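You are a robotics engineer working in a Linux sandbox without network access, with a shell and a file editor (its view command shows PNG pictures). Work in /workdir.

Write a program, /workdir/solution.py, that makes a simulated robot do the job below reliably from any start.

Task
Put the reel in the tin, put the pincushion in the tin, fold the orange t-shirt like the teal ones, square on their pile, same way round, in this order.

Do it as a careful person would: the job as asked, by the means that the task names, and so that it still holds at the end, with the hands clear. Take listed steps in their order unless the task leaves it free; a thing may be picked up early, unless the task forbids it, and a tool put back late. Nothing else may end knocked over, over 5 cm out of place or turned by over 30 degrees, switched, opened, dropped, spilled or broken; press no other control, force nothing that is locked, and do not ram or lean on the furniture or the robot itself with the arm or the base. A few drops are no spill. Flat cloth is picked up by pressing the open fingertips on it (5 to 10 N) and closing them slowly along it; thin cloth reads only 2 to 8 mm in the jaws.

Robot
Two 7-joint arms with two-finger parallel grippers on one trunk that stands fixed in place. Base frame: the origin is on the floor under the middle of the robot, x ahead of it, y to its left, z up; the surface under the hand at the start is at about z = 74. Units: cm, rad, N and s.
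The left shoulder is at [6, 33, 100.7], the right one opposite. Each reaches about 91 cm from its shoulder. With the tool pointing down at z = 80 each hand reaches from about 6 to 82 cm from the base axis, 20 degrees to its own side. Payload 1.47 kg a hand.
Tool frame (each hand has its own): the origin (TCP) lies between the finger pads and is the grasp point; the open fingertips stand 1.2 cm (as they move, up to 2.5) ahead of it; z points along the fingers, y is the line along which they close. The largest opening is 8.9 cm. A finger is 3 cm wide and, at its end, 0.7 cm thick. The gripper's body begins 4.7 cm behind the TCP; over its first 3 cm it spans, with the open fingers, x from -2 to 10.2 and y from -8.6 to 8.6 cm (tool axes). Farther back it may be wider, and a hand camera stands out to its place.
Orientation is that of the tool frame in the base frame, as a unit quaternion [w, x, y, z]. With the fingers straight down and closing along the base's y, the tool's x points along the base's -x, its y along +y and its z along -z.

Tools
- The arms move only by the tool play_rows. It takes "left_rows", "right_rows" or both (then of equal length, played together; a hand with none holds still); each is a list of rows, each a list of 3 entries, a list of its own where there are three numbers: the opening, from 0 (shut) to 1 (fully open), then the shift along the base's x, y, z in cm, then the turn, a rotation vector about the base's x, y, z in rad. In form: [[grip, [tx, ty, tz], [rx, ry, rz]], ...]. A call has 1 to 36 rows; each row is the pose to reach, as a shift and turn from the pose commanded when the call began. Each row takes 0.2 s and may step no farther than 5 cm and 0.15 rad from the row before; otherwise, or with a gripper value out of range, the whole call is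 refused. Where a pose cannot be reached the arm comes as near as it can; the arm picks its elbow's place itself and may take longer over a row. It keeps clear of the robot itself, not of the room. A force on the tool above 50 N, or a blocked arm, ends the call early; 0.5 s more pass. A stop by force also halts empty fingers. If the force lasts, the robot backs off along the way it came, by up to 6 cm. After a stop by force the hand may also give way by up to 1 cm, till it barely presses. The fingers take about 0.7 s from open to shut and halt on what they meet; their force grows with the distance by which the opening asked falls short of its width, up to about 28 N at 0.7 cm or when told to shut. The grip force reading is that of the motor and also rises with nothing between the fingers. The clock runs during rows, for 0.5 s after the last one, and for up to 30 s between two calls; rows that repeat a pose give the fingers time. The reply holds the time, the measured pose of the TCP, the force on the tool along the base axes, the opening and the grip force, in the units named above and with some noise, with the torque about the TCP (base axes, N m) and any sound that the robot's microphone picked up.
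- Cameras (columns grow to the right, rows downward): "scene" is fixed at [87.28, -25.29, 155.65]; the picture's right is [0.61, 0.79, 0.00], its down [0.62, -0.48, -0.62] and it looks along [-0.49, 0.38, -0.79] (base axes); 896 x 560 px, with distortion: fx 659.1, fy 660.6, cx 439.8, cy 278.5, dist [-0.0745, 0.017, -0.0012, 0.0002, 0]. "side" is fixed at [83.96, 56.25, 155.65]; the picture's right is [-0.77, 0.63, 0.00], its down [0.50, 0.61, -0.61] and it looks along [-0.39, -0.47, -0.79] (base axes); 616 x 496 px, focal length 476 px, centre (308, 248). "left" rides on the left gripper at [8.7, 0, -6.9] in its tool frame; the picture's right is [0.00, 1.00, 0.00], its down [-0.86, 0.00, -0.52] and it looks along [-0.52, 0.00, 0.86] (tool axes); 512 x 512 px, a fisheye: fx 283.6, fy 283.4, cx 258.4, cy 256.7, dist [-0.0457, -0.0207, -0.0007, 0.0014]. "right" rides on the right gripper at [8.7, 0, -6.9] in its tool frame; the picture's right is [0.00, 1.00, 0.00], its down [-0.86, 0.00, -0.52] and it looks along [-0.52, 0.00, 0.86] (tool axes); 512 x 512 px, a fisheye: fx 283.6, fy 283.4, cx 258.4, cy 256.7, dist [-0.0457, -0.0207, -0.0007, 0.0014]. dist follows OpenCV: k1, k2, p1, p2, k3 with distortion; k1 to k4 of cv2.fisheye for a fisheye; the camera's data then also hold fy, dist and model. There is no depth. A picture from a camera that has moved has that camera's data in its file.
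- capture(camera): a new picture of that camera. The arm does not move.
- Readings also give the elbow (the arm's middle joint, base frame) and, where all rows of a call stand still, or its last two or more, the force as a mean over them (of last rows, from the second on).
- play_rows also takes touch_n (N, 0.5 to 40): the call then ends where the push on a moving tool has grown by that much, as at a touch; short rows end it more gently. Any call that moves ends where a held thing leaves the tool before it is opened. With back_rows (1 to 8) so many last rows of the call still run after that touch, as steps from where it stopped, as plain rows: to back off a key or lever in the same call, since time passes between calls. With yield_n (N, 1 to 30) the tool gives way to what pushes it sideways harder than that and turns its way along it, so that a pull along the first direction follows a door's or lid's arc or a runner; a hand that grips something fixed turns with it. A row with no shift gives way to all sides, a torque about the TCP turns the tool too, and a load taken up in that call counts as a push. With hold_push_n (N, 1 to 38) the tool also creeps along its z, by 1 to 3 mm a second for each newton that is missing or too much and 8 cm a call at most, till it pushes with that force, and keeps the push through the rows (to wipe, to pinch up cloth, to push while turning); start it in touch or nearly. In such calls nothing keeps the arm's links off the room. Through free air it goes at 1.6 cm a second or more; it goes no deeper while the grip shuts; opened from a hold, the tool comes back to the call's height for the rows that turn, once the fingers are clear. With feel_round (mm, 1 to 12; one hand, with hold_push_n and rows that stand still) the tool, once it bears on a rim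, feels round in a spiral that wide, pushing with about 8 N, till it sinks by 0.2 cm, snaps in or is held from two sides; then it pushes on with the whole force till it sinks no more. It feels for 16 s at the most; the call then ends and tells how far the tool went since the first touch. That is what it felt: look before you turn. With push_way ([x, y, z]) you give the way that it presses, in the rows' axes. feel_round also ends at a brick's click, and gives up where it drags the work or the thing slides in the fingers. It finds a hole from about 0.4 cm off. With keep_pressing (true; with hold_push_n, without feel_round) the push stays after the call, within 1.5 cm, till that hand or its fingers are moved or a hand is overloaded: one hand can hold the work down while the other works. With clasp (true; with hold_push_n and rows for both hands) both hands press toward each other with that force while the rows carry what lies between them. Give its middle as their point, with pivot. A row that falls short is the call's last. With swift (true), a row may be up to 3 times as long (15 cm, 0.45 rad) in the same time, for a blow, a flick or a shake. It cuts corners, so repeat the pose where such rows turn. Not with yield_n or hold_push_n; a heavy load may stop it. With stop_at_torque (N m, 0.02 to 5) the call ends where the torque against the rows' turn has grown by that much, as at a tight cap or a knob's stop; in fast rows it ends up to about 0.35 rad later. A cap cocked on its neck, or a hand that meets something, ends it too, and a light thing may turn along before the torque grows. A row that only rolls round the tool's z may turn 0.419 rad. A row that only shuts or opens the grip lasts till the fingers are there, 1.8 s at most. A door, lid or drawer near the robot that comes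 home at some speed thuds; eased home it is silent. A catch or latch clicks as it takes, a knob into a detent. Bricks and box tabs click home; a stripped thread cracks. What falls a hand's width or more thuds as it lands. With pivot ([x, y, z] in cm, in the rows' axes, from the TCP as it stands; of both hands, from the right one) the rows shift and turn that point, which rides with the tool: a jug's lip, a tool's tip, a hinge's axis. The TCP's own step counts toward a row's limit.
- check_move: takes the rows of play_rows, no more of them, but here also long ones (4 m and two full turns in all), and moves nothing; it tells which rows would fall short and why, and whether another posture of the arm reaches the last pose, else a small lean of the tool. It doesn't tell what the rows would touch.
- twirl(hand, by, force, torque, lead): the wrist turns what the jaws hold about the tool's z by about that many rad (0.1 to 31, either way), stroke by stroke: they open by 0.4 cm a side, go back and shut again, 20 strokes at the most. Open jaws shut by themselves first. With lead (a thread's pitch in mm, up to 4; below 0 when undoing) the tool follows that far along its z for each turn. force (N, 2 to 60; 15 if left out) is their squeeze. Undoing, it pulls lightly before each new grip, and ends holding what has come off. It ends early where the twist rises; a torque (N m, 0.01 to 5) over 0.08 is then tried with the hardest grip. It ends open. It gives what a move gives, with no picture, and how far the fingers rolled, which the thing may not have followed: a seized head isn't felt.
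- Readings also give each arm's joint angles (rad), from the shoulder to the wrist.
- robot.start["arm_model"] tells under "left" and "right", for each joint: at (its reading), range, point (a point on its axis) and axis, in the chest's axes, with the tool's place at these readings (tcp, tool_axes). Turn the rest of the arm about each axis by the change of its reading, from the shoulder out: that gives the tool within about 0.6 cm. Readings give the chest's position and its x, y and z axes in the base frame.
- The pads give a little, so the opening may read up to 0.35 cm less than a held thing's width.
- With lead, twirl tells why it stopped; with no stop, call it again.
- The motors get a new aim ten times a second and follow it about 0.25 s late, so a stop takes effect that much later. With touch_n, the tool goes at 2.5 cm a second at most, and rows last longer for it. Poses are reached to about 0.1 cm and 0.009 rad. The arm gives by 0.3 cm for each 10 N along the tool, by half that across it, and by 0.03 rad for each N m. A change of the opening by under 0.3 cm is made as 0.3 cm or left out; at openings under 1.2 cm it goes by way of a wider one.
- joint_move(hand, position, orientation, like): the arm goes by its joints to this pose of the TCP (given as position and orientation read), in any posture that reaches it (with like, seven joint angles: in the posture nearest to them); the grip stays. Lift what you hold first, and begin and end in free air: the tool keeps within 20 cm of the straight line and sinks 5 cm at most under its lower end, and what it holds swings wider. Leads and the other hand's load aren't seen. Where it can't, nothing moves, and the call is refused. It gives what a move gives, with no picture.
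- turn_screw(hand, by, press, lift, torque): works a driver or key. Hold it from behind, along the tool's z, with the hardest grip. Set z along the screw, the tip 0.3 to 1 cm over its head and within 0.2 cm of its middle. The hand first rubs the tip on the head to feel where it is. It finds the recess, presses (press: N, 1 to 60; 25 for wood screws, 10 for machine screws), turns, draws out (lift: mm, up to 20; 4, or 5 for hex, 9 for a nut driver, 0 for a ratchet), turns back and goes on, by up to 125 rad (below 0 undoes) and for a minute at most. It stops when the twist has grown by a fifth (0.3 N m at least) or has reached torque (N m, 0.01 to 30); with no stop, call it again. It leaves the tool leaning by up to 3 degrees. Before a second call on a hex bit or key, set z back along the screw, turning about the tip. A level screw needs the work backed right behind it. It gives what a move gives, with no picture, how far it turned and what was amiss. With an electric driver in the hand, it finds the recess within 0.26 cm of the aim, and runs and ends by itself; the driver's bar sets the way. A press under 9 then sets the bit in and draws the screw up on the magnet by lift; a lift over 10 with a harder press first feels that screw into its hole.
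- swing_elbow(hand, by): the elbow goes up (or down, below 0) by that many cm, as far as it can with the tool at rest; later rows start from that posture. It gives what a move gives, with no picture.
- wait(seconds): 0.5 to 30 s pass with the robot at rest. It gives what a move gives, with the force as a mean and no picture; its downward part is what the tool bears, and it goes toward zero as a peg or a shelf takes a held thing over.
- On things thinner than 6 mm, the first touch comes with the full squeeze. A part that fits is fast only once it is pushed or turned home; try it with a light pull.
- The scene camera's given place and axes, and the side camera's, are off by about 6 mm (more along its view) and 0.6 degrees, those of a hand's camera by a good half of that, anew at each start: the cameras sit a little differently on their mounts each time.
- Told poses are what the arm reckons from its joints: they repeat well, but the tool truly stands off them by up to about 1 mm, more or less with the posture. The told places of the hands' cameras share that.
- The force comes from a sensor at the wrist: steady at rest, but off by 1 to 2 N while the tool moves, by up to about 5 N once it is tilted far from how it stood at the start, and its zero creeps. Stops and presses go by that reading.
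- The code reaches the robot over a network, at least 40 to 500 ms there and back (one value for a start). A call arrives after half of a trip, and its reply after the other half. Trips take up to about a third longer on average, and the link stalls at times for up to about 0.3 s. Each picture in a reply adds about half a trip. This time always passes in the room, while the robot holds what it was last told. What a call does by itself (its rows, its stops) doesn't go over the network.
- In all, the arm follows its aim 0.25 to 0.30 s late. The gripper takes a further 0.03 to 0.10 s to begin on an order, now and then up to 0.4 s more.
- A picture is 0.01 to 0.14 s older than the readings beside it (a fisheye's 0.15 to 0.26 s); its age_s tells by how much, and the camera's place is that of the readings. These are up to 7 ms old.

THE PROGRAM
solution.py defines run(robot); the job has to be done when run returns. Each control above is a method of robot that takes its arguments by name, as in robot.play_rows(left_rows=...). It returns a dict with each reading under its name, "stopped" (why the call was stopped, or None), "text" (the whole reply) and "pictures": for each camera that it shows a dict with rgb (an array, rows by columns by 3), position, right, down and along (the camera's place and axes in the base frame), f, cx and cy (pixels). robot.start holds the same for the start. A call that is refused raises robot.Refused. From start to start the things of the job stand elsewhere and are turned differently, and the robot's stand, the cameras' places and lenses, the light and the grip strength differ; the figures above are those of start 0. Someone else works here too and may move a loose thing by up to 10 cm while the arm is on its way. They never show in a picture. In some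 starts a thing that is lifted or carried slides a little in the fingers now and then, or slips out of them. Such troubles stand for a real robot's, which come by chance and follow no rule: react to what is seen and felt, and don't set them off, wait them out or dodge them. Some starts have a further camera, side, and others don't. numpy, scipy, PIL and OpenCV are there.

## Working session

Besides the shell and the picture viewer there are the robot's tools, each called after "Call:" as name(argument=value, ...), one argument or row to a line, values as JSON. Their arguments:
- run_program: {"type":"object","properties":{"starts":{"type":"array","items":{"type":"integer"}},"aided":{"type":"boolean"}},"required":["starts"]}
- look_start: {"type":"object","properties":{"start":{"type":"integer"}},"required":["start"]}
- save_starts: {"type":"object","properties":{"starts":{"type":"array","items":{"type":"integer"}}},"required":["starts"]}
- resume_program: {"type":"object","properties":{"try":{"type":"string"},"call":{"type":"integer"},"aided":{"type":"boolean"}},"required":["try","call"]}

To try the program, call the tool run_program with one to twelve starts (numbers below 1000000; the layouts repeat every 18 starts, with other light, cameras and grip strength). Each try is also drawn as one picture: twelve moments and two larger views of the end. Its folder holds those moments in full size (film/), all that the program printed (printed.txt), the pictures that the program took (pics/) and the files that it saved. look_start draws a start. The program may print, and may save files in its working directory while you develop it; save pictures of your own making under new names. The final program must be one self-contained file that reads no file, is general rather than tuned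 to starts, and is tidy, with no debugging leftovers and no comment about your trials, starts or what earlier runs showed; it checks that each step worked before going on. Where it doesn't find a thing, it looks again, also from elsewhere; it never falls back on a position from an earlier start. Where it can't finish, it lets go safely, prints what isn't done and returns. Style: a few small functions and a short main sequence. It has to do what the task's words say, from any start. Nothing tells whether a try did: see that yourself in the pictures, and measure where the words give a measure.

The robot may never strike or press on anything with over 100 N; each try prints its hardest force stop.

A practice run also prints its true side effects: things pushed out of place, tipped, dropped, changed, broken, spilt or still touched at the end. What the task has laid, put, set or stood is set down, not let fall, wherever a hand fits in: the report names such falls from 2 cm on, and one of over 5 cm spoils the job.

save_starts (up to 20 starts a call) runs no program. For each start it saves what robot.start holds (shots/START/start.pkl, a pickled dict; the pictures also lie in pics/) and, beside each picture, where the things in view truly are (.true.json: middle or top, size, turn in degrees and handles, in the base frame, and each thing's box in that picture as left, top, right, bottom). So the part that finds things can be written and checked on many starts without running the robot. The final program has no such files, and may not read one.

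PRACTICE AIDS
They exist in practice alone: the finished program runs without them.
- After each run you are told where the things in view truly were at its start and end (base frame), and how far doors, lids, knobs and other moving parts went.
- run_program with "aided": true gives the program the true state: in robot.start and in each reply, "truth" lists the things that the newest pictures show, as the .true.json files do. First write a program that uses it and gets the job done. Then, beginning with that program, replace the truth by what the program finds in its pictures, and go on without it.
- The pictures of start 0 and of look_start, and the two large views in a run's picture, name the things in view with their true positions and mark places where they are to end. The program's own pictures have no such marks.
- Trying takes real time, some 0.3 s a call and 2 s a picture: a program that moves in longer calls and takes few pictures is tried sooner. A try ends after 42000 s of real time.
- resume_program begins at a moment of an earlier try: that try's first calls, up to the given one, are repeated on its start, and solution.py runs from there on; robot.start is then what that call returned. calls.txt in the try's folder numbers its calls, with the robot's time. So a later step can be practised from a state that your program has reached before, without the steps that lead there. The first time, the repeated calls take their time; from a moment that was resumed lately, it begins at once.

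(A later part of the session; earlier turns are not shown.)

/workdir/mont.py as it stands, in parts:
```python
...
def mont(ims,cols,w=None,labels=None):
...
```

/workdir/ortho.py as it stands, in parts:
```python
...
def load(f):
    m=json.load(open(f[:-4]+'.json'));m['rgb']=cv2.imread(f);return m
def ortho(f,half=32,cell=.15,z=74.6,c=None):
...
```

View /workdir/runs/009_start0/film.png

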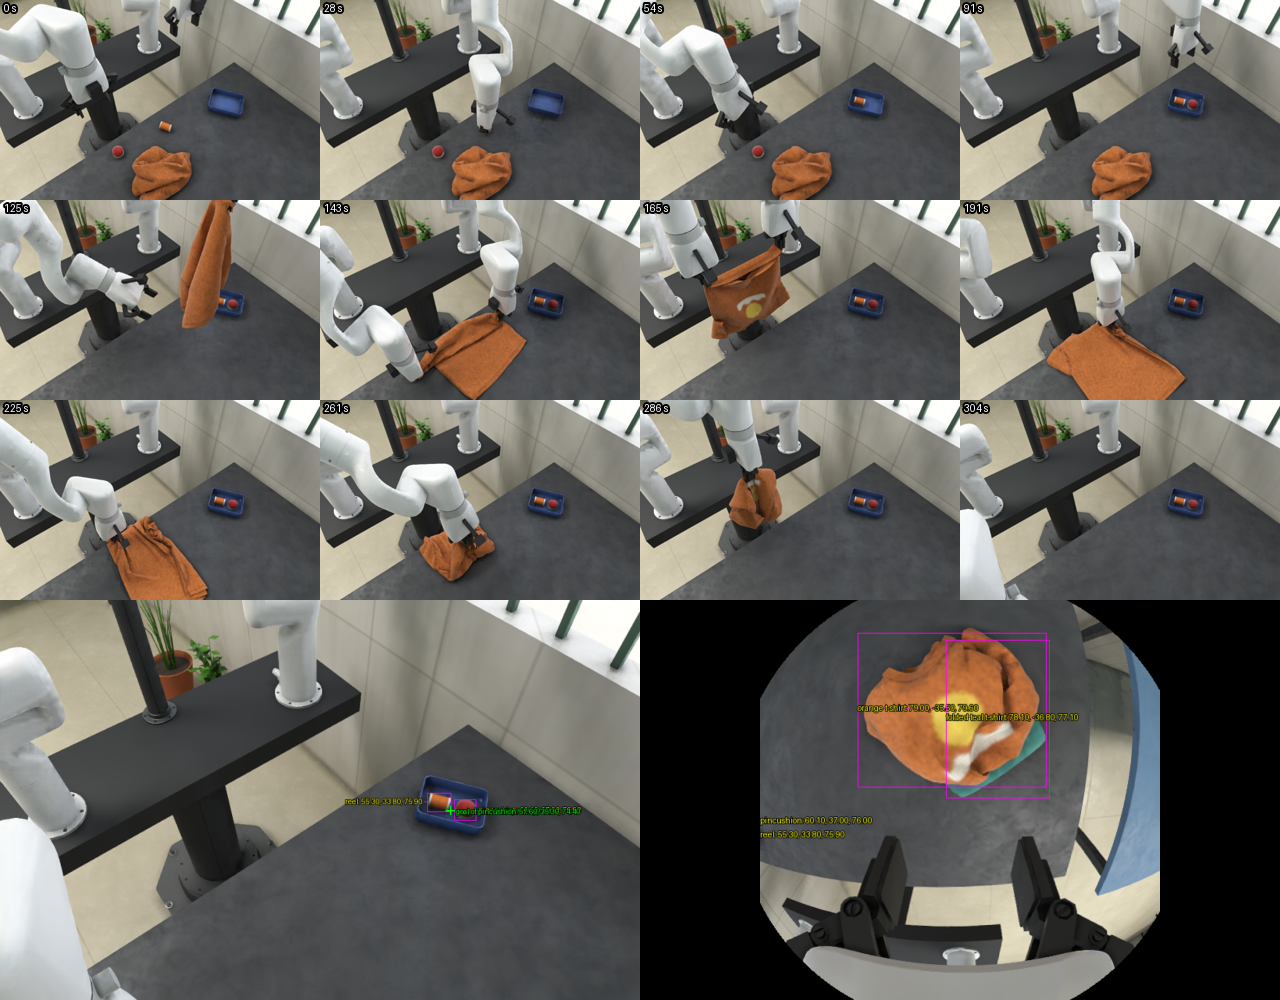

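```bash
cd /workdir; cat ortho.py | head -50; cat mont.py; cat src/dbg.py; ls runs/009_start16/*.png | xargs -n1 basename | tr '\n' ' '
```

```text
"""ortho.py out cols half cell file... : top-down redraw of hand pictures with truth marks"""
import sys,cv2,json,numpy as np
from mont import mont
G={};exec(open('/workdir/src/a_motion.py').read()+open('/workdir/src/b_vision.py').read(),G)
def load(f):
    m=json.load(open(f[:-4]+'.json'));m['rgb']=cv2.imread(f);return m
def ortho(f,half=32,cell=.15,z=74.6,c=None):
    m=load(f);T=m.get('truth')
    if c is None:
        c=np.array(m['position'])+np.array(m['along'])*(m['position'][2]-74)/max(-m['along'][2],.3)
        if T and T['neck'][2]>70:c=np.mean(T['own_corners']+[T['neck']],0)
    v=G['Map'](m,G['at'](c,z),half,cell,rows=(-1,0,0),columns=(0,-1,0));im=v.rgb.copy()
    if T:
        for k,p in enumerate(T['own_corners']+[T['neck']]):
            i=((np.array(p)-v.origin)@v.axes.T/v.cell).astype(int);cv2.putText(im,'0123N'[k],(int(i[1])-4,int(i[0])+4),0,.45,(255,255,255),1)
    return im
if __name__=='__main__':
    fs=sys.argv[5:]
    cv2.imwrite(sys.argv[1],mont([ortho(f,float(sys.argv[3]),float(sys.argv[4])) for f in fs],int(sys.argv[2]),None,[f.split('/')[-2][9:]+' '+f.split('/')[-1][:4] for f in fs]))
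import sys,cv2,numpy as np
def mont(ims,cols,w=None,labels=None):
    out=[]
    for i,im in enumerate(ims):
        if isinstance(im,str): im=cv2.imread(im)
        if w: im=cv2.resize(im,(w,int(im.shape[0]*w/im.shape[1])),interpolation=cv2.INTER_AREA)
        im=im.copy()
        if labels: cv2.putText(im,str(labels[i]),(5,18),0,0.6,(0,200,255),2)
        out.append(im)
    H=max(o.shape[0] for o in out);W=max(o.shape[1] for o in out)
    rows=(len(out)+cols-1)//cols
    M=np.zeros((rows*H,cols*W,3),np.uint8)
    for i,o in enumerate(out): M[i//cols*H:i//cols*H+o.shape[0],i%cols*W:i%cols*W+o.shape[1]]=o
    return M
if __name__=='__main__':
    fs=sys.argv[4:]
    cv2.imwrite(sys.argv[1],mont(fs,int(sys.argv[2]),int(sys.argv[3]),[f.split('/')[-1][:-4] for f in fs]))

import json, time, pickle
LOG = open('log.txt', 'w'); T0 = time.time()
def log(*a): print(*a, file=LOG, flush=True)
_call = Rig.call
def _logged(self, tool, **a):
    import sys
    r = _call(self, tool, **a); self.n = getattr(self, 'n', 0) + 1; L = self.state
    f = sys._getframe(1); who = []
    while f and len(who) < 3 and f.f_code.co_name != '<module>':
        if f.f_code.co_name not in ('move', 'picture', 'reach', 'view'): who.append(f'{f.f_code.co_name}:{f.f_lineno}')
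        f = f.f_back
    if tool == 'capture':
        p = r['pictures'][a['camera']]
        meta = {k: (v.tolist() if hasattr(v, 'tolist') else v) for k, v in p.items() if k != 'rgb'}
        meta['jaws'] = L.get(a['camera'] + '_opening'); meta['who'] = who; meta['truth'] = shirt_truth(self)
        name = f"c{self.n:03d}_{a['camera']}"
        json.dump(meta, open(name + '.json', 'w')); cv2.imwrite(name + '.png', p['rgb'][..., ::-1])
        T = meta['truth']
        log(f'#{self.n} pic', name, who[:2], json.dumps([T['own_corners'], T['neck'], T['lies_open'], T['top_z']]) if T and who[-1][:3] not in ('put', 'fin', '__i', 'pic') else '')
    else:
        hs = [h for h in HANDS if h + '_rows' in a or a.get('hand') == h]
        log(f'#{self.n}', tool[:5], len(a.get('left_rows') or a.get('right_rows') or []), who[:2], 't=%.1f r=%d' % (L['clock'], time.time() - T0),
            *[f"{h[0].upper()}{np.round(self.place(h),1).tolist()} F{np.round(self.force(h),1).tolist()} o={self.opening(h)} e={L[h+'_elbow'][1]:.0f} q={np.round(L[h+'_joint angles'],1).tolist()}".replace(', ', ',') for h in hs])
        extra = [l for l in r['text'].split('\n') if not l.startswith(('left_', 'right_', 'clock', 'chest', 'left joints', 'right joints'))]
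        if extra: log('   TEXT', extra)
    return r
Rig.call = _logged
def shirt_truth(rig):
    for t in rig.state.get('truth') or []:
        if t['name'] == 'orange t-shirt': return t
c003_left.png c004_right.png c006_left.png c008_left.png c010_left.png c011_left.png c013_left.png c018_left.png c025_left.png c027_left.png c029_left.png c031_right.png c033_left.png c034_left.png c036_left.png c041_left.png c048_left.png c050_left.png c052_right.png c054_left.png c056_right.png c062_right.png c068_right.png c070_right.png c071_scene.png c073_scene.png c075_scene.png c079_right.png c080_scene.png c084_scene.png c086_scene.png c088_scene.png c091_right.png c092_scene.png c097_scene.png c100_right.png c101_scene.png c106_scene.png c109_right.png c110_scene.png c115_scene.png c118_right.png c119_scene.png c123_scene.png c125_scene.png c127_scene.png c130_right.png c132_right.png c133_scene.png c138_scene.png c140_scene.png c142_scene.png c144_scene.png c147_right.png c148_scene.png film.png 
```

```bash
cd /workdir; cat src/a_motion.py src/f_fold.py
```

```text
"""Put the reel and the pincushion in the tin, then fold the orange t-shirt onto the teal pile.

Lengths are in cm in the base frame; tilts and rolls are in degrees.
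"""
from itertools import product

import cv2
import numpy as np
from scipy import ndimage
from scipy.optimize import least_squares
from scipy.spatial.transform import Rotation as Rot

HANDS = ('left', 'right')
OTHER = {'left': 'right', 'right': 'left'}
SIDE = {'left': 1, 'right': -1}
SHOULDER = {h: np.array([6., 33. * SIDE[h], 100.7]) for h in HANDS}
UP = np.array([0., 0., 1.])
TABLE = 74.          # height of the table top
OPEN = 8.88          # widest opening of the jaws
TIPS = 2.4           # how far nearly shut fingertips stand ahead of the TCP
REACH = 63.          # farthest that the wrist is taken from the shoulder


class Failed(Exception):
    """A step didn't work."""


# ---------------------------------------------------------------- geometry

def unit(v):
    v = np.asarray(v, float)
    return v / (np.linalg.norm(v) + 1e-12)


def at(p, z):
    return np.array([p[0], p[1], z], float)


def level(v):
    return unit(at(v, 0))


def across(v):
    """The level direction a quarter turn to the left of v."""
    return level([-v[1], v[0]])


def gap(a, b):
    return float(np.hypot(a[0] - b[0], a[1] - b[1]))


def outward(hand, p):
    return level(at(p, 0) - SHOULDER[hand])


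def nearest_hand(*points):
    return min(HANDS, key=lambda h: max(gap(p, SHOULDER[h]) for p in points))


def wrist_axes(hand, p, z):
    """Tool axes for the direction z with the last joint in mid range: camera outside or on top."""
    x = unit(np.cross(z, across(outward(hand, p - 24.7 * z))))
    return np.stack([x, np.cross(z, x), z], 1)


def wrist(hand, p, z):
    """The wrist's place as seen from the shoulder."""
    return p - 24.7 * z - 7.6 * wrist_axes(hand, p, z)[:, 0] - SHOULDER[hand]


def lean(way, tilt):
    return np.sin(np.radians(tilt)) * level(way) - np.cos(np.radians(tilt)) * UP


def least_tilt(hand, p, way, wish=0):
    """The lean toward way that is nearest to wish and leaves the arm neither stretched nor cramped, or None."""
    for tilt in sorted(range(-44, 91, 2), key=lambda t: abs(t - wish)):
        w = wrist(hand, p, lean(way, tilt))
        if 28 < np.linalg.norm(w) < REACH and w @ outward(hand, p) > 22:
            return tilt
    return None


def rolled(hand, p, z, roll):
    return Rot.from_matrix(wrist_axes(hand, p, z)) * Rot.from_rotvec([0, 0, np.radians(roll)])


def roll_of(hand, p, turn):
    axes = turn.as_matrix()
    x = wrist_axes(hand, p, axes[:, 2]).T @ axes[:, 0]
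    return np.degrees(np.arctan2(x[1], x[0]))


def facing(hand, p, tilt=0):
    """Tool orientation at p that leans away from the shoulder by tilt, or as the reach needs it."""
    needed = least_tilt(hand, p, outward(hand, p), tilt)
    if needed is None:
        needed = 60 if gap(p, SHOULDER[hand]) > 50 else -44
    return rolled(hand, p, lean(outward(hand, p), needed), 0)


def squared(hand, p, camera, way, tilt=0):
    """Orientation with the camera on the given side, leaning toward way by tilt or as the reach needs it."""
    needed = least_tilt(hand, p, way, tilt)
    if needed is None:
        return None
    z = lean(way, needed)
    x = Rot.from_rotvec(across(way) * -np.radians(needed)).apply(level(camera))
    return Rot.from_matrix(np.stack([x, np.cross(z, x), z], 1))


def beside(hand, p, closing):
    """The camera's side, away from the shoulder, for jaws that close along the given line."""
    return across(closing) * (1 if across(closing) @ outward(hand, p) >= 0 else -1)


def upright(hand, p, closing, tilt=0):
    """Orientation with both fingertips level, closing along the given line, leaning only for reach."""
    way = beside(hand, p, closing)
    return squared(hand, p, way, way, tilt)


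def in_reach(hand, p, turn):
    """The pose, leant outward about the fingertips if the arm would not reach it otherwise."""
    tips, nudge = p + TIPS * turn.apply(UP), Rot.from_rotvec(across(outward(hand, p)) * -.02)
    for _ in range(50):
        stretch = [np.linalg.norm(wrist(hand, p, t.apply(UP))) for t in (turn, nudge * turn)]
        if stretch[0] < REACH + .5 or stretch[1] > stretch[0]:
            break
        turn = nudge * turn
        p = tips - TIPS * turn.apply(UP)
    return p, turn


def tips_at(p, turn, clearance):
    """The TCP's place when the nearly shut fingertips are so far above the table at p."""
    x, y, z = turn.as_matrix().T
    return at(p, TABLE + clearance + .8 * abs(x[2]) + .7 * abs(y[2])) - TIPS * z


def elbow_up(hand, p, tilt):
    """Joint angles for p with the elbow on top and the tool leaning outward."""
    way = outward(hand, p)
    w = wrist(hand, p, lean(way, tilt))
    upper, fore = 29.77, 35.13
    bend = np.arccos(np.clip((w @ w - upper ** 2 - fore ** 2) / (2 * upper * fore), -1, 1))
    q2 = np.arctan2(w @ way, w[2]) - np.arctan2(fore * np.sin(bend), upper + fore * np.cos(bend)) - .177
    q4 = bend + .4
    return [-SIDE[hand] * np.arctan2(way[1], way[0]), q2, 0., q4, 0., np.pi - np.radians(tilt) - q2 - q4, 0.]


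def between(hand, a, b, t):
    """The pose at the share t of the way from a to b, with lean and roll blended as the arm sees them."""
    def plane(p):
        return np.stack([outward(hand, p), across(outward(hand, p)), UP], 1)

    p = a[0] + (b[0] - a[0]) * t
    za, zb = (plane(pose[0]).T @ pose[1].apply(UP) for pose in (a, b))
    ra, rb = roll_of(hand, a[0], a[1]), roll_of(hand, b[0], b[1])
    return p, rolled(hand, p, plane(p) @ unit(za + (zb - za) * t), ra + (rb - ra) * t), a[2] + (b[2] - a[2]) * t


# ---------------------------------------------------------------- the robot

class Rig:
    """Moves the hands through waypoints (place, orientation, opening in cm); None keeps a value."""

    def __init__(self, robot):
        self.robot = robot
        self.state = dict(robot.start)
        self.jaws = {h: 0. if robot.start[h + '_finger_force'] > 8 else self.opening(h) for h in HANDS}

    def call(self, tool, **arguments):
        reply = getattr(self.robot, tool)(**arguments)
        self.state.update(reply)
        return reply

    def place(self, hand):
        return np.array(self.state[hand + '_position'], float)

    def turn(self, hand):
        return Rot.from_quat(np.roll(self.state[hand + '_orientation'], -1))

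    def opening(self, hand):
        return self.state[hand + '_opening']

    def force(self, hand):
        return np.array(self.state[hand + '_contact_force'], float)

    def picture(self, camera):
        picture = dict(self.call('capture', camera=camera)['pictures'][camera])
        picture['jaws'] = self.opening(camera) if camera in HANDS else None
        return picture

    def unwind(self, hand, p, tilt):
        """Go by the joints to p, with the elbow up and the wrist in mid range."""
        turn = rolled(hand, p, lean(outward(hand, p), tilt), 0)
        self.call('joint_move', hand=hand, position=p.tolist(), orientation=np.roll(turn.as_quat(), 1).tolist(),
                  like=[float(q) for q in elbow_up(hand, p, tilt)])

    def raise_elbow(self, hand):
        """Bring the elbow back on top if it has drifted to a side."""
        way = level(wrist(hand, self.place(hand), self.turn(hand).apply(UP)))
        if abs((np.array(self.state[hand + '_elbow']) - SHOULDER[hand]) @ across(way)) > 8:
            self.call('swing_elbow', hand=hand, by=10)

    def _rows(self, ways, step, turn):
        now = {h: (self.place(h), self.turn(h), self.jaws[h]) for h in ways}
        poses = {h: [now[h]] for h in ways}
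        for k in range(max(map(len, ways.values()))):
            aims, count = {}, 1
            for hand, way in ways.items():
                point = way[k] if k < len(way) else (None, None, None)
                p, aim, jaws = (old if new is None else new for old, new in zip(now[hand], point))
                aims[hand] = (*in_reach(hand, p, aim), jaws)
                count = max(count, *point[3:], int(np.ceil(np.linalg.norm(aims[hand][0] - now[hand][0]) / step)))
            for _ in range(8):
                legs = {h: [now[h]] + [between(h, now[h], aims[h], (i + 1) / count) for i in range(count)] for h in ways}
                widest = max((b[1] * a[1].inv()).magnitude() for leg in legs.values() for a, b in zip(leg, leg[1:]))
                if widest <= turn:
                    break
                count = min(max(count + 1, int(count * widest / turn)), 72)
            for hand in ways:
                poses[hand] += legs[hand][1:]
            now = aims
        return poses

    def move(self, ways, step=4.8, **options):
        """Play the waypoints of one or both hands; a fourth entry is a leg's least number of rows.

        Returns True if the hands got there without a stop.
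        """
        ways = {h: way if isinstance(way, list) else [way] for h, way in ways.items()}
        poses = self._rows(ways, step, .43 if options.get('swift') else .143)
        for first in range(0, max(map(len, poses.values())) - 1, 36):
            rows = {}
            for hand, path in poses.items():
                p0, turn0, _ = path[first]
                part = path[first + 1:first + 37]
                rows[hand + '_rows'] = [[float(np.clip(jaws / OPEN, 0, 1)), (p - p0).tolist(),
                                         (turn * turn0.inv()).as_rotvec().tolist()] for p, turn, jaws in part]
                self.jaws[hand] = part[-1][2]
            if self.call('play_rows', **rows, **options)['stopped']:
                return False
        return all(np.linalg.norm(self.place(h) - poses[h][-1][0]) < 1.5 for h in ways)

    def travel(self, hand, p, turn, jaws=None):
        """Waypoints that take a hand to p over everything on the table."""
        here, safe = self.place(hand), TABLE + 15
        way = [(at(here, safe), None, None)] if here[2] < safe - 2 and gap(here, p) > 4 else []
        if p[2] < safe - 2 and gap(here, p) > 4:
            way.append((at(p, safe), turn, jaws))
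        return way + [(p, turn, jaws)]

    def rest(self, hand):
        """Waypoints that take a hand out of the other's way."""
        p = np.array([37., 36. if hand == 'left' else -44., 120.])
        return self.travel(hand, p, facing(hand, p), OPEN)

    def reach(self, aims):
        """Take hands to their aims (place, orientation, opening); a hand without one, which is empty, makes room."""
        ways = {hand: self.travel(hand, *aim) for hand, aim in aims.items()}
        for hand, aim in aims.items():
            other = OTHER[hand]
            if other not in aims and gap(self.place(other), self.rest(other)[-1][0]) > 5:
                ways[other] = self.rest(other)
                if gap(self.place(other), aim[0]) < 35:
                    ways[hand] = [(None, None, None)] * len(ways[other]) + ways[hand]
        arrived = self.move(ways)
        for hand in ways:
            self.raise_elbow(hand)
        return arrived

# ---------------------------------------------------------------- folding

def pinch(rig, aims, width):
    """Gather cloth with one or both hands; aims gives each a place, an orientation and the side of the finger that stays."""
    low = {hand: tips_at(p, turn, -.05) for hand, (p, turn, _) in aims.items()}
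    start = {hand: low[hand] - aims[hand][2] * width / 2 for hand in aims}
    rig.reach({hand: (start[hand] + 5 * UP, aims[hand][1], width) for hand in aims})
    free = {hand: rig.force(hand)[2] for hand in aims}
    rig.move({hand: (start[hand], None, None, 3) for hand in aims})
    closing = {}
    for hand in aims:
        z = rig.place(hand)[2] - np.clip((7 - rig.force(hand)[2] + free[hand]) / 22, -.6, .4)
        closing[hand] = [(at(start[hand], z), None, None), (at(low[hand], z), None, 0, 3)]
    rig.move(closing)
    return all(has_cloth(rig, hand) for hand in aims)


def arc(start, end, turn_at, height):
    """Waypoints that turn a flap over from start to end; turn_at gives the orientation for a place and a share."""
    way = []
    for angle in np.radians([35, 70, 105, 140, 180]):
        share = (1 - np.cos(angle)) / 2
        p, clearance = start + (end - start) * share, .36 * gap(start, end) * np.sin(angle) + share * height
        turn = turn_at(at(p, TABLE + clearance + TIPS), share)
        way.append((tips_at(p, turn, clearance), turn, None))
    return way


def hem_corners(cloth, inward):
    """The ends of the cloth's longest straight edge that faces away from the robot, for the left and the right hand."""
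    hull = cv2.approxPolyDP(cv2.convexHull(cloth[:, :2].astype('f4'), clockwise=False), 1., True)[:, 0]
    ends = max(zip(hull, np.roll(hull, -1, 0)), key=lambda e: gap(*e) * (across(e[0] - e[1]) @ inward) ** 5)
    return {'left': at(ends[1], TABLE), 'right': at(ends[0], TABLE)}
```

```bash
cd /workdir; cat > stage.py <<'E'
"""stage.py out run cols half cell starts... : hand pictures after the first lay, one row per start"""
import sys,glob,json,cv2
from ortho import *
out,run,cols,half,cell=sys.argv[1:6]
ims=[];labs=[]
for s in sys.argv[6:]:
    fs=[f for f in sorted(glob.glob(f'runs/{run}_start{s}/c*_*t.png'))]
    k=[i for i,f in enumerate(fs) if any('look_at_shirt' in w for w in json.load(open(f[:-4]+'.json'))['who'])]
    fs=fs[k[0]:] if k else []
    fs=[f for f in fs if not any('find' in w for w in json.load(open(f[:-4]+'.json'))['who'])][:int(cols)]
    row=[ortho(f,float(half),float(cell)) for f in fs]
    labs+=[s+' '+f.split('/')[-1][:4] for f in fs]+['']*(int(cols)-len(fs))
    ims+=row+[np.zeros((10,10,3),np.uint8)]*(int(cols)-len(fs))
cv2.imwrite(out,mont(ims,int(cols),None,labs))
E
python3 stage.py view/a.png 009 8 28 .25 0 1 12 15; python3 stage.py view/b.png 009 8 28 .25 7 16 8 2
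```

```text
(no output)
```

View /workdir/view/a.png

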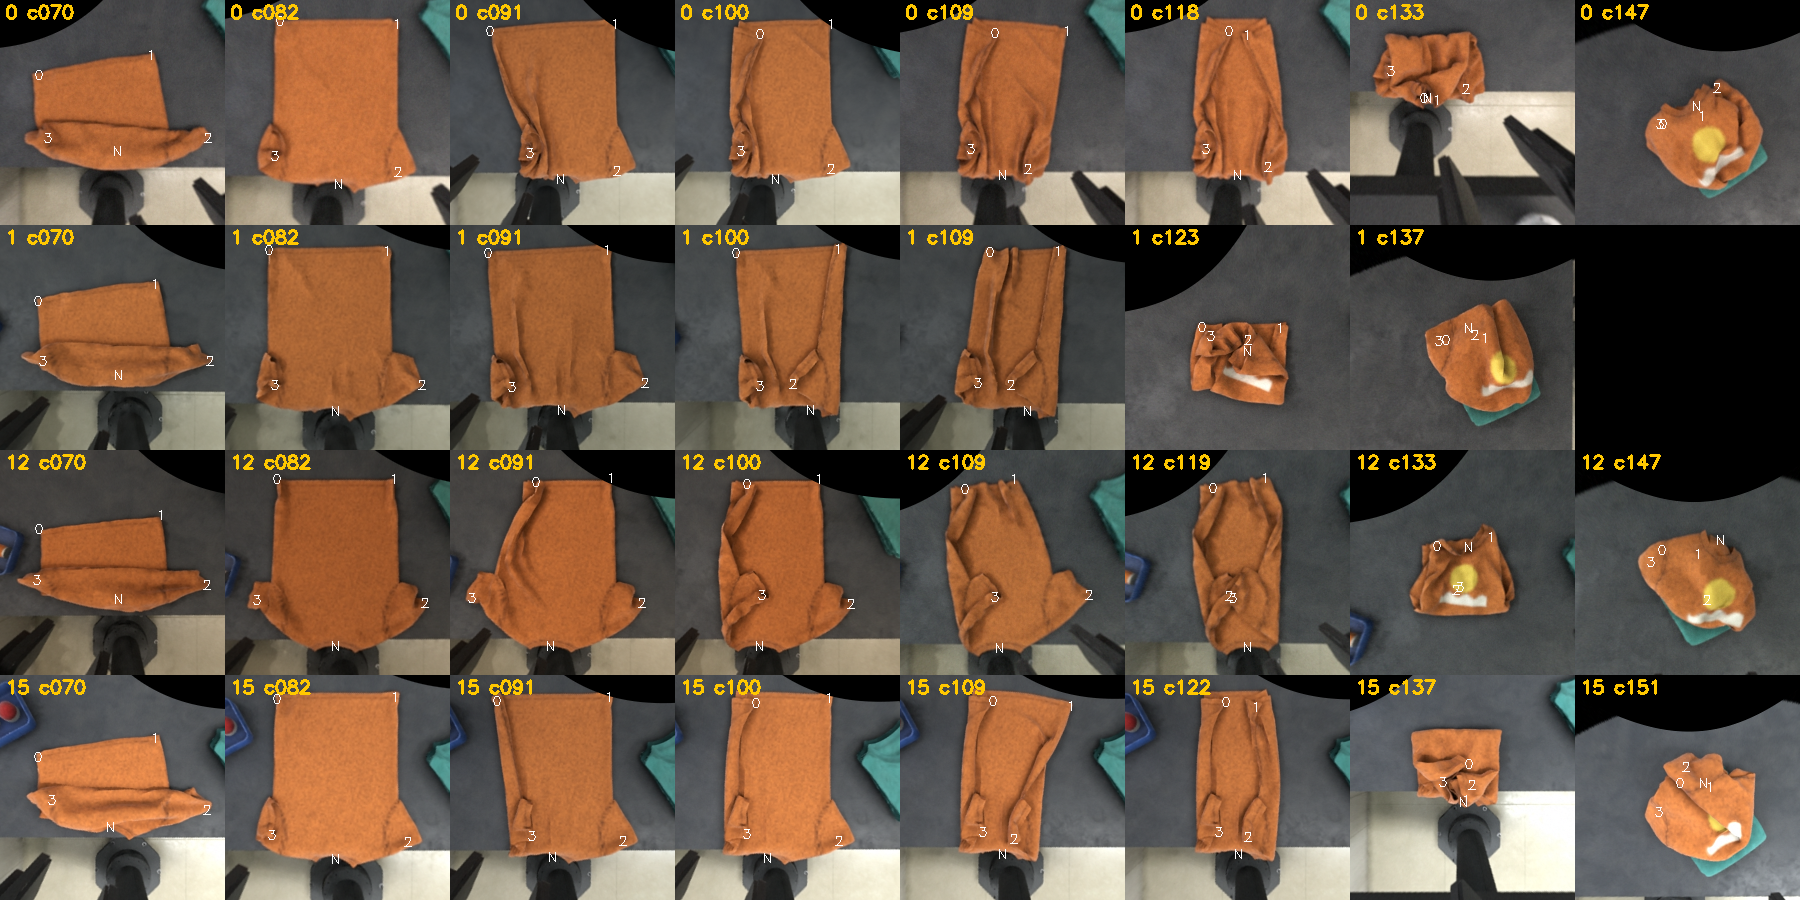

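View /workdir/view/b.png

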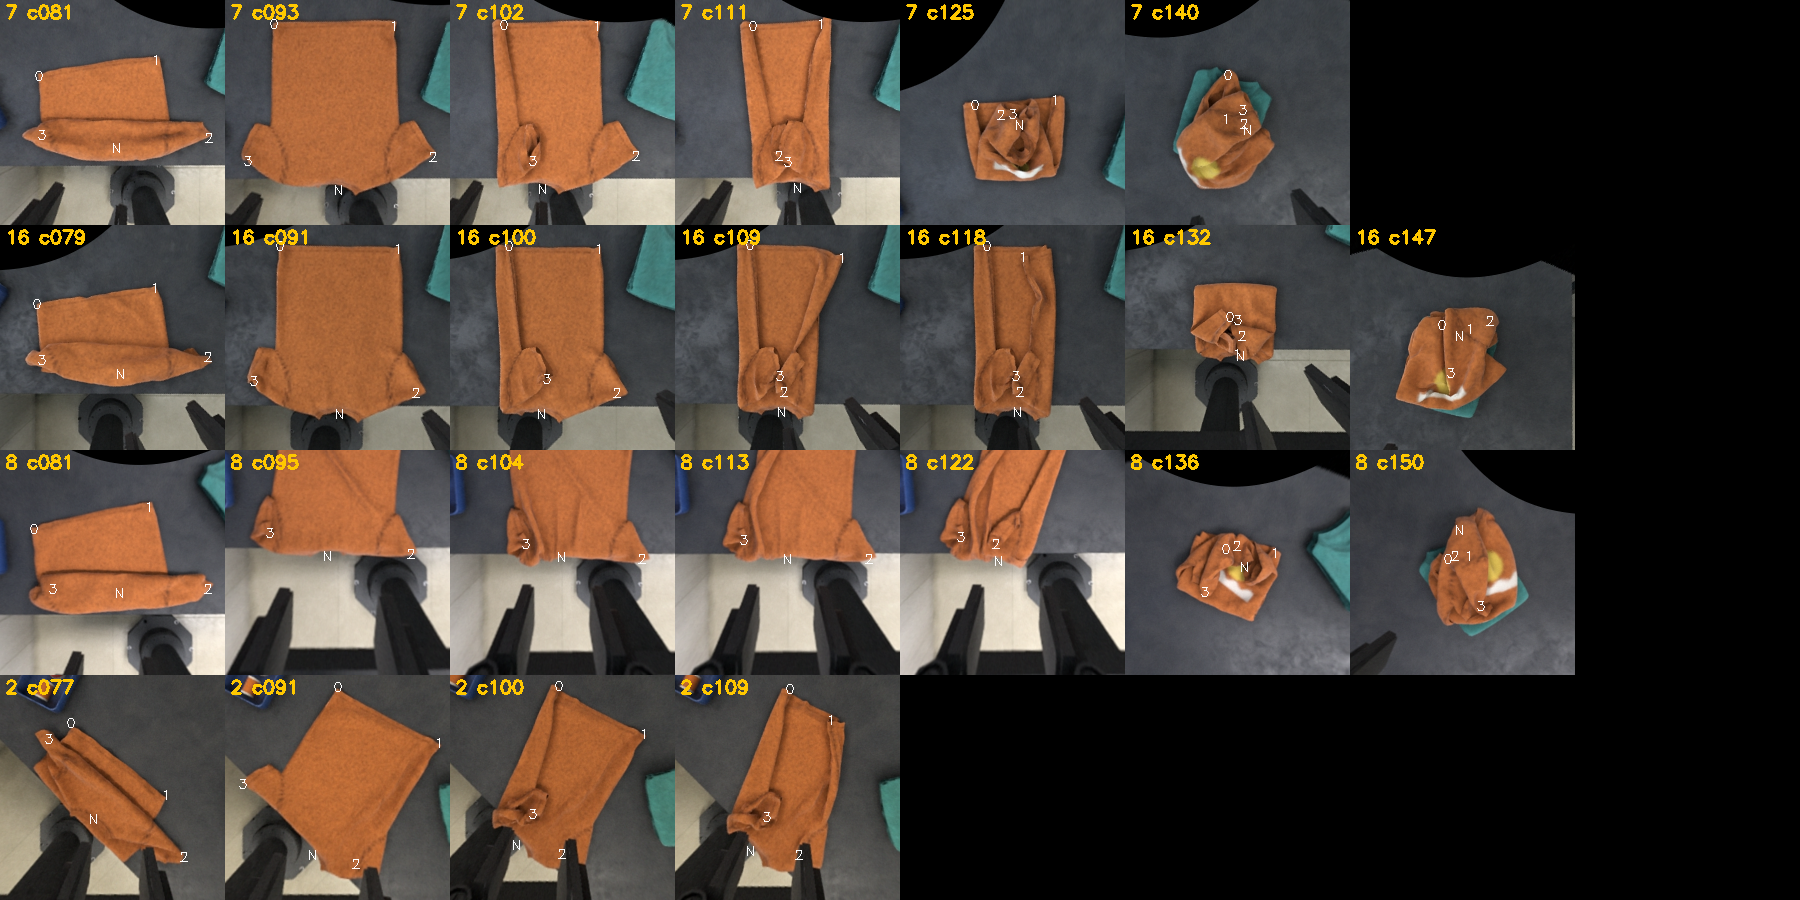

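```bash
cd /workdir
python3 - <<'E'
import cv2
from ortho import *
fs=['7/c111_left','16/c118_right','15/c122_left','12/c133_right','16/c132_right','1/c123_right']
import glob
fs=[glob.glob('runs/009_start'+f.split('_')[0]+'_*t.png')[0] for f in fs]
ims=[]
for f in fs:
    im=cv2.imread(f); ims.append(cv2.resize(im[20:400,66:446],(560,560),interpolation=cv2.INTER_CUBIC))
cv2.imwrite('view/a.png',mont(ims,3,None,[f[14:-4] for f in fs]))
E
python3 - <<'E'
import cv2,glob
from mont import mont
fs=[f for s in (16,) for f in sorted(glob.glob(f'/workdir/runs/009_start{s}/c*_scene.png'))[-10:-1]]
ims=[cv2.imread(f)[160:560,100:600] for f in fs]
cv2.imwrite('/workdir/view/b.png',mont(ims,3,None,[f[-14:-10] for f in fs]))
E
```

```text
(no output)
```

View /workdir/view/a.png

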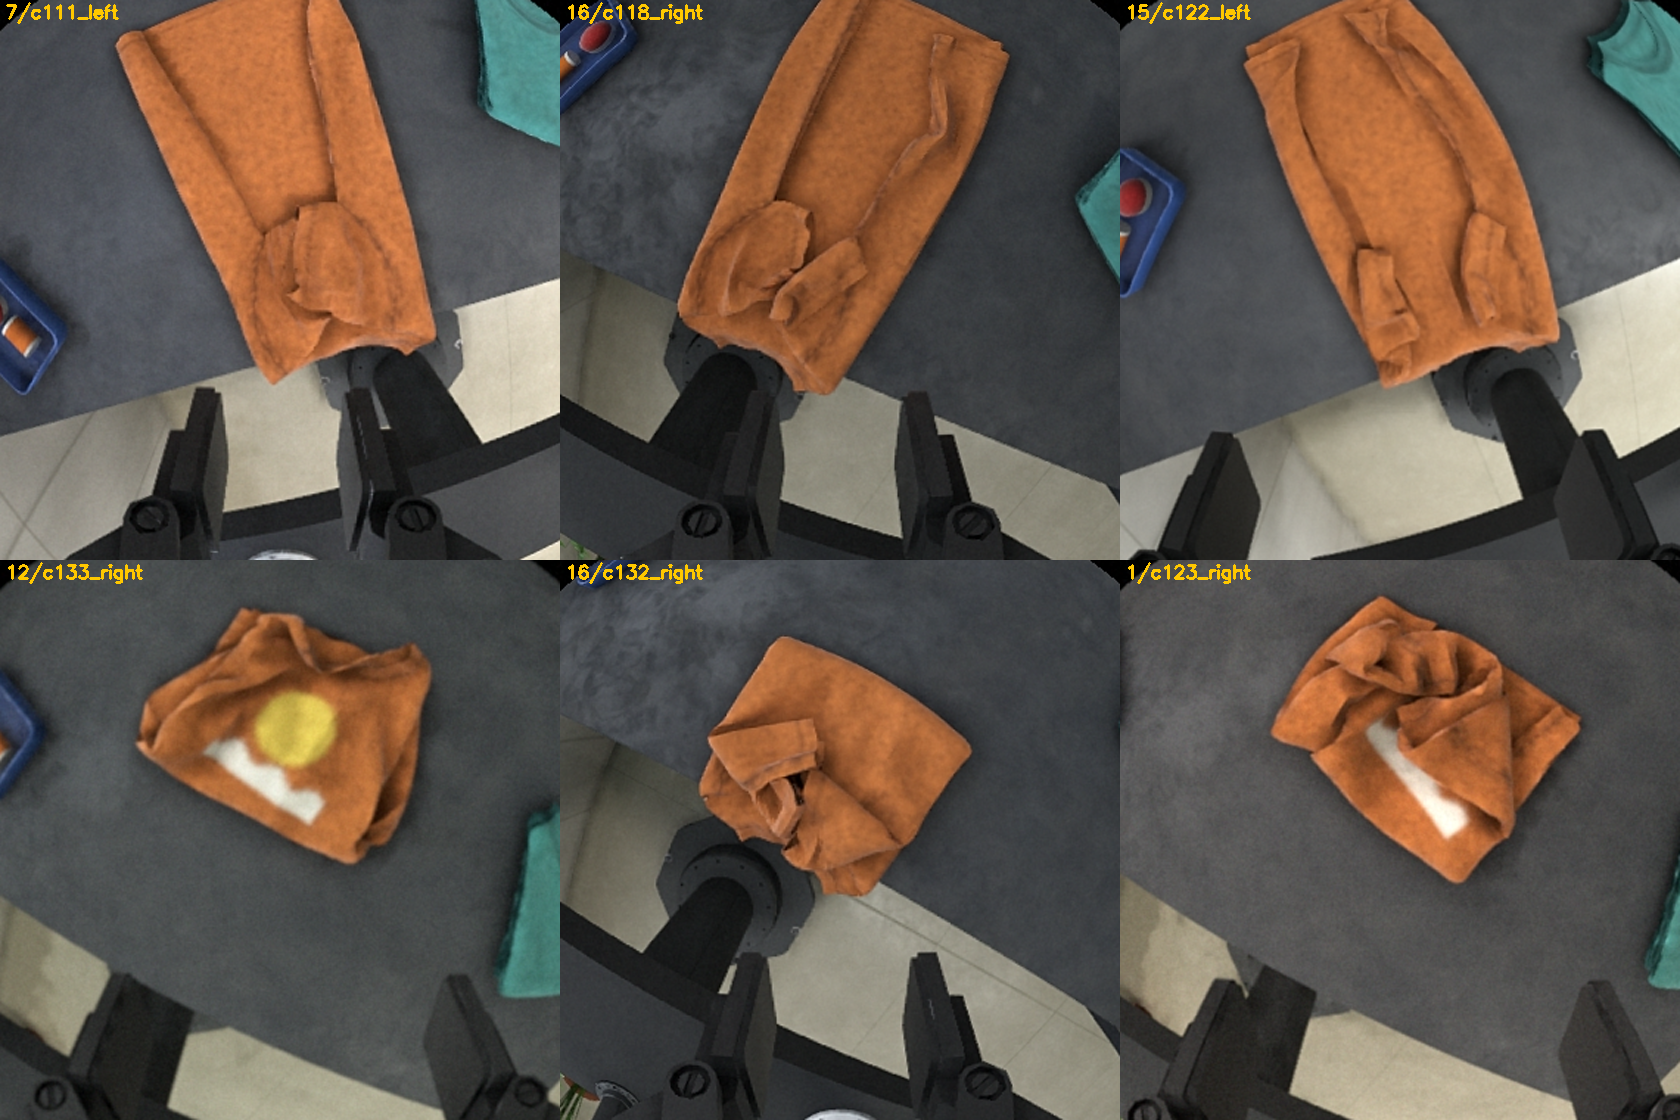

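View /workdir/view/b.png

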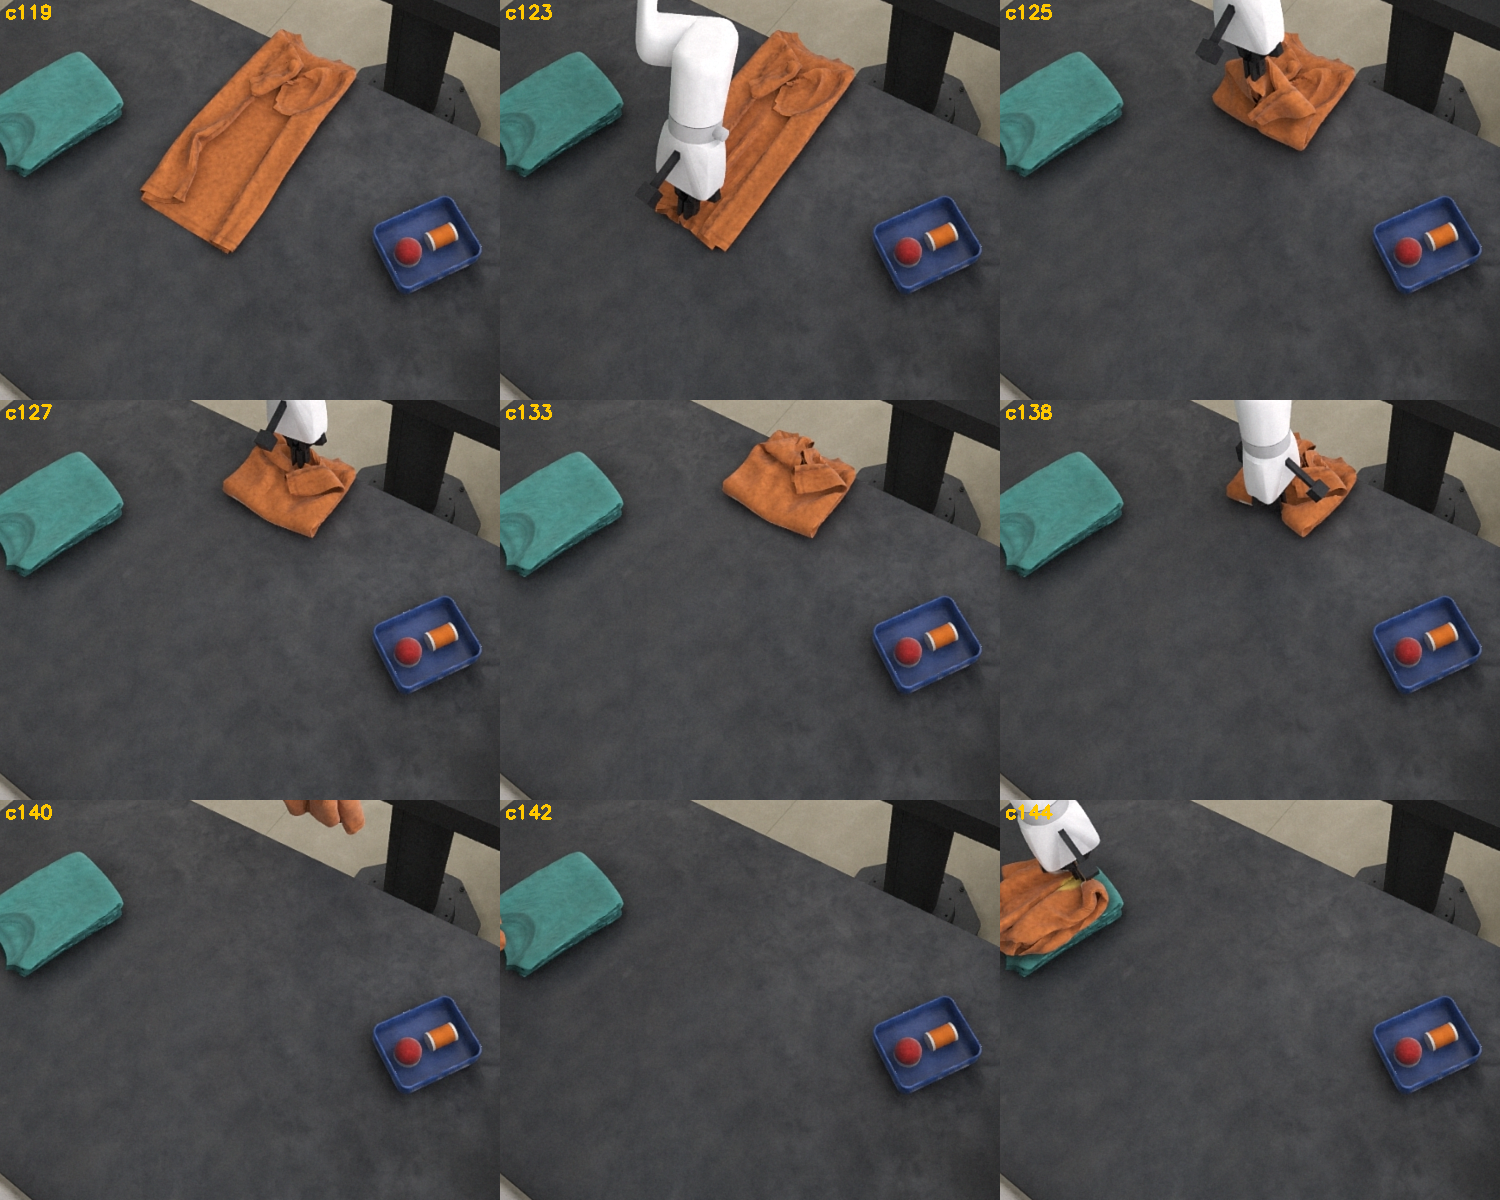

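```bash
cd /workdir; cat src/d_shape.py; python3 - <<'E'
import pickle,numpy as np
L=pickle.load(open('layouts.pkl','rb'))
print(type(L), L[0] if not isinstance(L,dict) else L[list(L)[0]])
E
```

```text
# ---------------------------------------------------------------- the shirt's shape and the room it needs

# half of the flat shirt's outline: how far from the hem, how far from the middle line
HALF = np.array([(0, 16), (25.5, 16), (23, 19.2), (30, 25.5), (38.5, 14.5), (43, 7), (41, 4), (40.5, 0)])
LANE = np.array([(-1, 16), (21, 16), (23, 19.2), (30, 25.5), (50, 25.5), (50, 0)])    # what it sweeps when laid
HEM_DEPTH = 40.     # how far from the table's edge the hem lies for folding


class Frame:
    """The shirt's place: the middle of its hem and the direction to its collar."""

    def __init__(self, hem, way):
        self.hem, self.way, self.left = at(hem, TABLE), level(way), across(way)

    def spot(self, along, side):
        return self.hem + along * self.way + side * self.left

    def local(self, points):
        return (points - self.hem) @ np.array([self.way, self.left]).T


def outside(half, points):
    """How far points (along, side) lie outside the outline that has the given half."""
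    outline = np.concatenate([half, half[::-1] * (1, -1)]).astype('f4')
    return -np.array([cv2.pointPolygonTest(outline, (float(a), float(b)), True) for a, b in points])


def fit(half, rim, frame):
    """The frame near the given one in which the outline fits the rim's points best."""
    pivot = frame.spot(20, 0)

    def moved(x):
        way = Rot.from_rotvec(UP * x[2] / 20).apply(frame.way)
        return Frame(pivot + at(x, 0) - 20 * way, way)

    x = np.ones(3) * .1
    for scale in (2., .5):
        x = least_squares(lambda x: outside(half, moved(x - 10).local(rim)), x + 10, loss='cauchy', f_scale=scale,
                          diff_step=.01, max_nfev=15).x - 10
    return moved(x)


def look_at_shirt(scene, target, hand=None, height=48, lift=.4):
    """Points of the cloth that lies on the table, and of its free rim."""
    view = Map(scene.view(target, height, hand), at(target, TABLE + lift), 44, .2)
    depth = scene.table.depth(view.points)
    mask = see_shirt(view, (depth > -3) & (depth < 66) & (scene.last['tin'].distance(view.points) > 0))
    if mask is None:
        raise Failed('the shirt is not where it was laid')
    rim = mask & ~ndimage.binary_erosion(mask) & ndimage.binary_erosion(view.seen, iterations=3) & (depth > 1)
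    return view.points[mask], view.points[rim][::3]


def room(frame, thing):
    return outside(LANE, frame.local(thing.outline())).min()


def radius(p):
    return min(gap(p, SHOULDER[hand]) for hand in HANDS)


def choose_lane(scene):
    """The frame for folding, hem away from the robot: clear of the pile, in reach, and if possible clear of the tin."""
    table, tin, pile = scene.table, scene.last['tin'], scene.last['pile']

    def cost(frame):
        far = max(radius(frame.spot(2, side)) for side in (-13, 0, 13))
        laying = max(gap(frame.spot(20, -22 * SIDE[hand]), SHOULDER[hand]) for hand in HANDS)
        return (9 * max(2 - room(frame, pile), 0) + 3 * max(far - 82, 0) + 3 * max(laying - 84, 0) + .1 * far
                + (room(frame, tin) < 1.5) * (3 + .3 * gap(frame.hem, pile.middle)))

    ends = sorted(thing.middle @ table.left for thing in (tin, pile))
    return min((Frame(table.spot(s, HEM_DEPTH), -table.inward) for s in np.arange(ends[0] + 15, ends[0] + 50)), key=cost)


def slide_tin(rig, scene, goal):
    """Take the tin by its rim and slide it to the goal."""
    tin = scene.find('tin')
    hand, shift = nearest_hand(tin.middle, goal), at(goal - tin.middle, 0)
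    walls = [(tin.middle + sign * (size / 2 - .4) * normal, normal, dislike) for sign in (1, -1)
             for normal, size, dislike in ((across(tin.way), tin.width, 0), (tin.way, tin.length, 25))]
    rated = []
    for p, normal, dislike in walls:
        turn = upright(hand, at(max(p, p + shift, key=lambda p: gap(p, SHOULDER[hand])), TABLE + 8), normal)
        if turn is not None:
            rated.append((dislike + tilt_of(turn), tips_at(p, turn, 1.5), turn))
    if not rated:
        return
    _, p, turn = min(rated, key=lambda r: r[0])
    rig.reach({hand: (p + 7 * UP, turn, 2.6)})
    rig.move({hand: (p + 3 * UP, None, None)})
    rig.move({hand: (p, None, None)}, step=1.5, touch_n=6)
    if rig.place(hand)[2] < p[2] + .8:
        rig.move({hand: [(None, None, 0), (p + shift, None, None), (None, None, 2.6)]}, step=1.5)
    rig.move({hand: (rig.place(hand) + 8 * UP, None, None)}, step=2.5)


def clear_lane(rig, scene, frame):
    """Slide the tin out of the shirt's way if it is in it."""
    for _ in range(3):
        tin = scene.find('tin')
        if room(frame, tin) > 1:
            return
        shifts = [scene.table.left * s + scene.table.inward * d for s in range(0, 25, 2) for d in range(0, 17, 2)]
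        free = [s for s in shifts if room(frame, Thing(tin.middle + s, tin.way, tin.length, tin.width)) > 2.5]
        slide_tin(rig, scene, tin.middle + min(free, key=lambda s: np.linalg.norm(s) + max(radius(tin.middle + s) - 72, 0)))
<class 'dict'> {'inward': array([0.99996192, 0.00872654, 0.        ]), 'near': np.float64(41.75), 'tin': (array([57.6, 35.3, 75.7]), array([0.83867057, 0.54463904, 0.        ]), 14, 11), 'pile': (array([ 77.81682983, -36.7631189 ,  78.        ]), array([0.82404193, 0.56652881, 0.        ]), 22.9, 18.9)}
```

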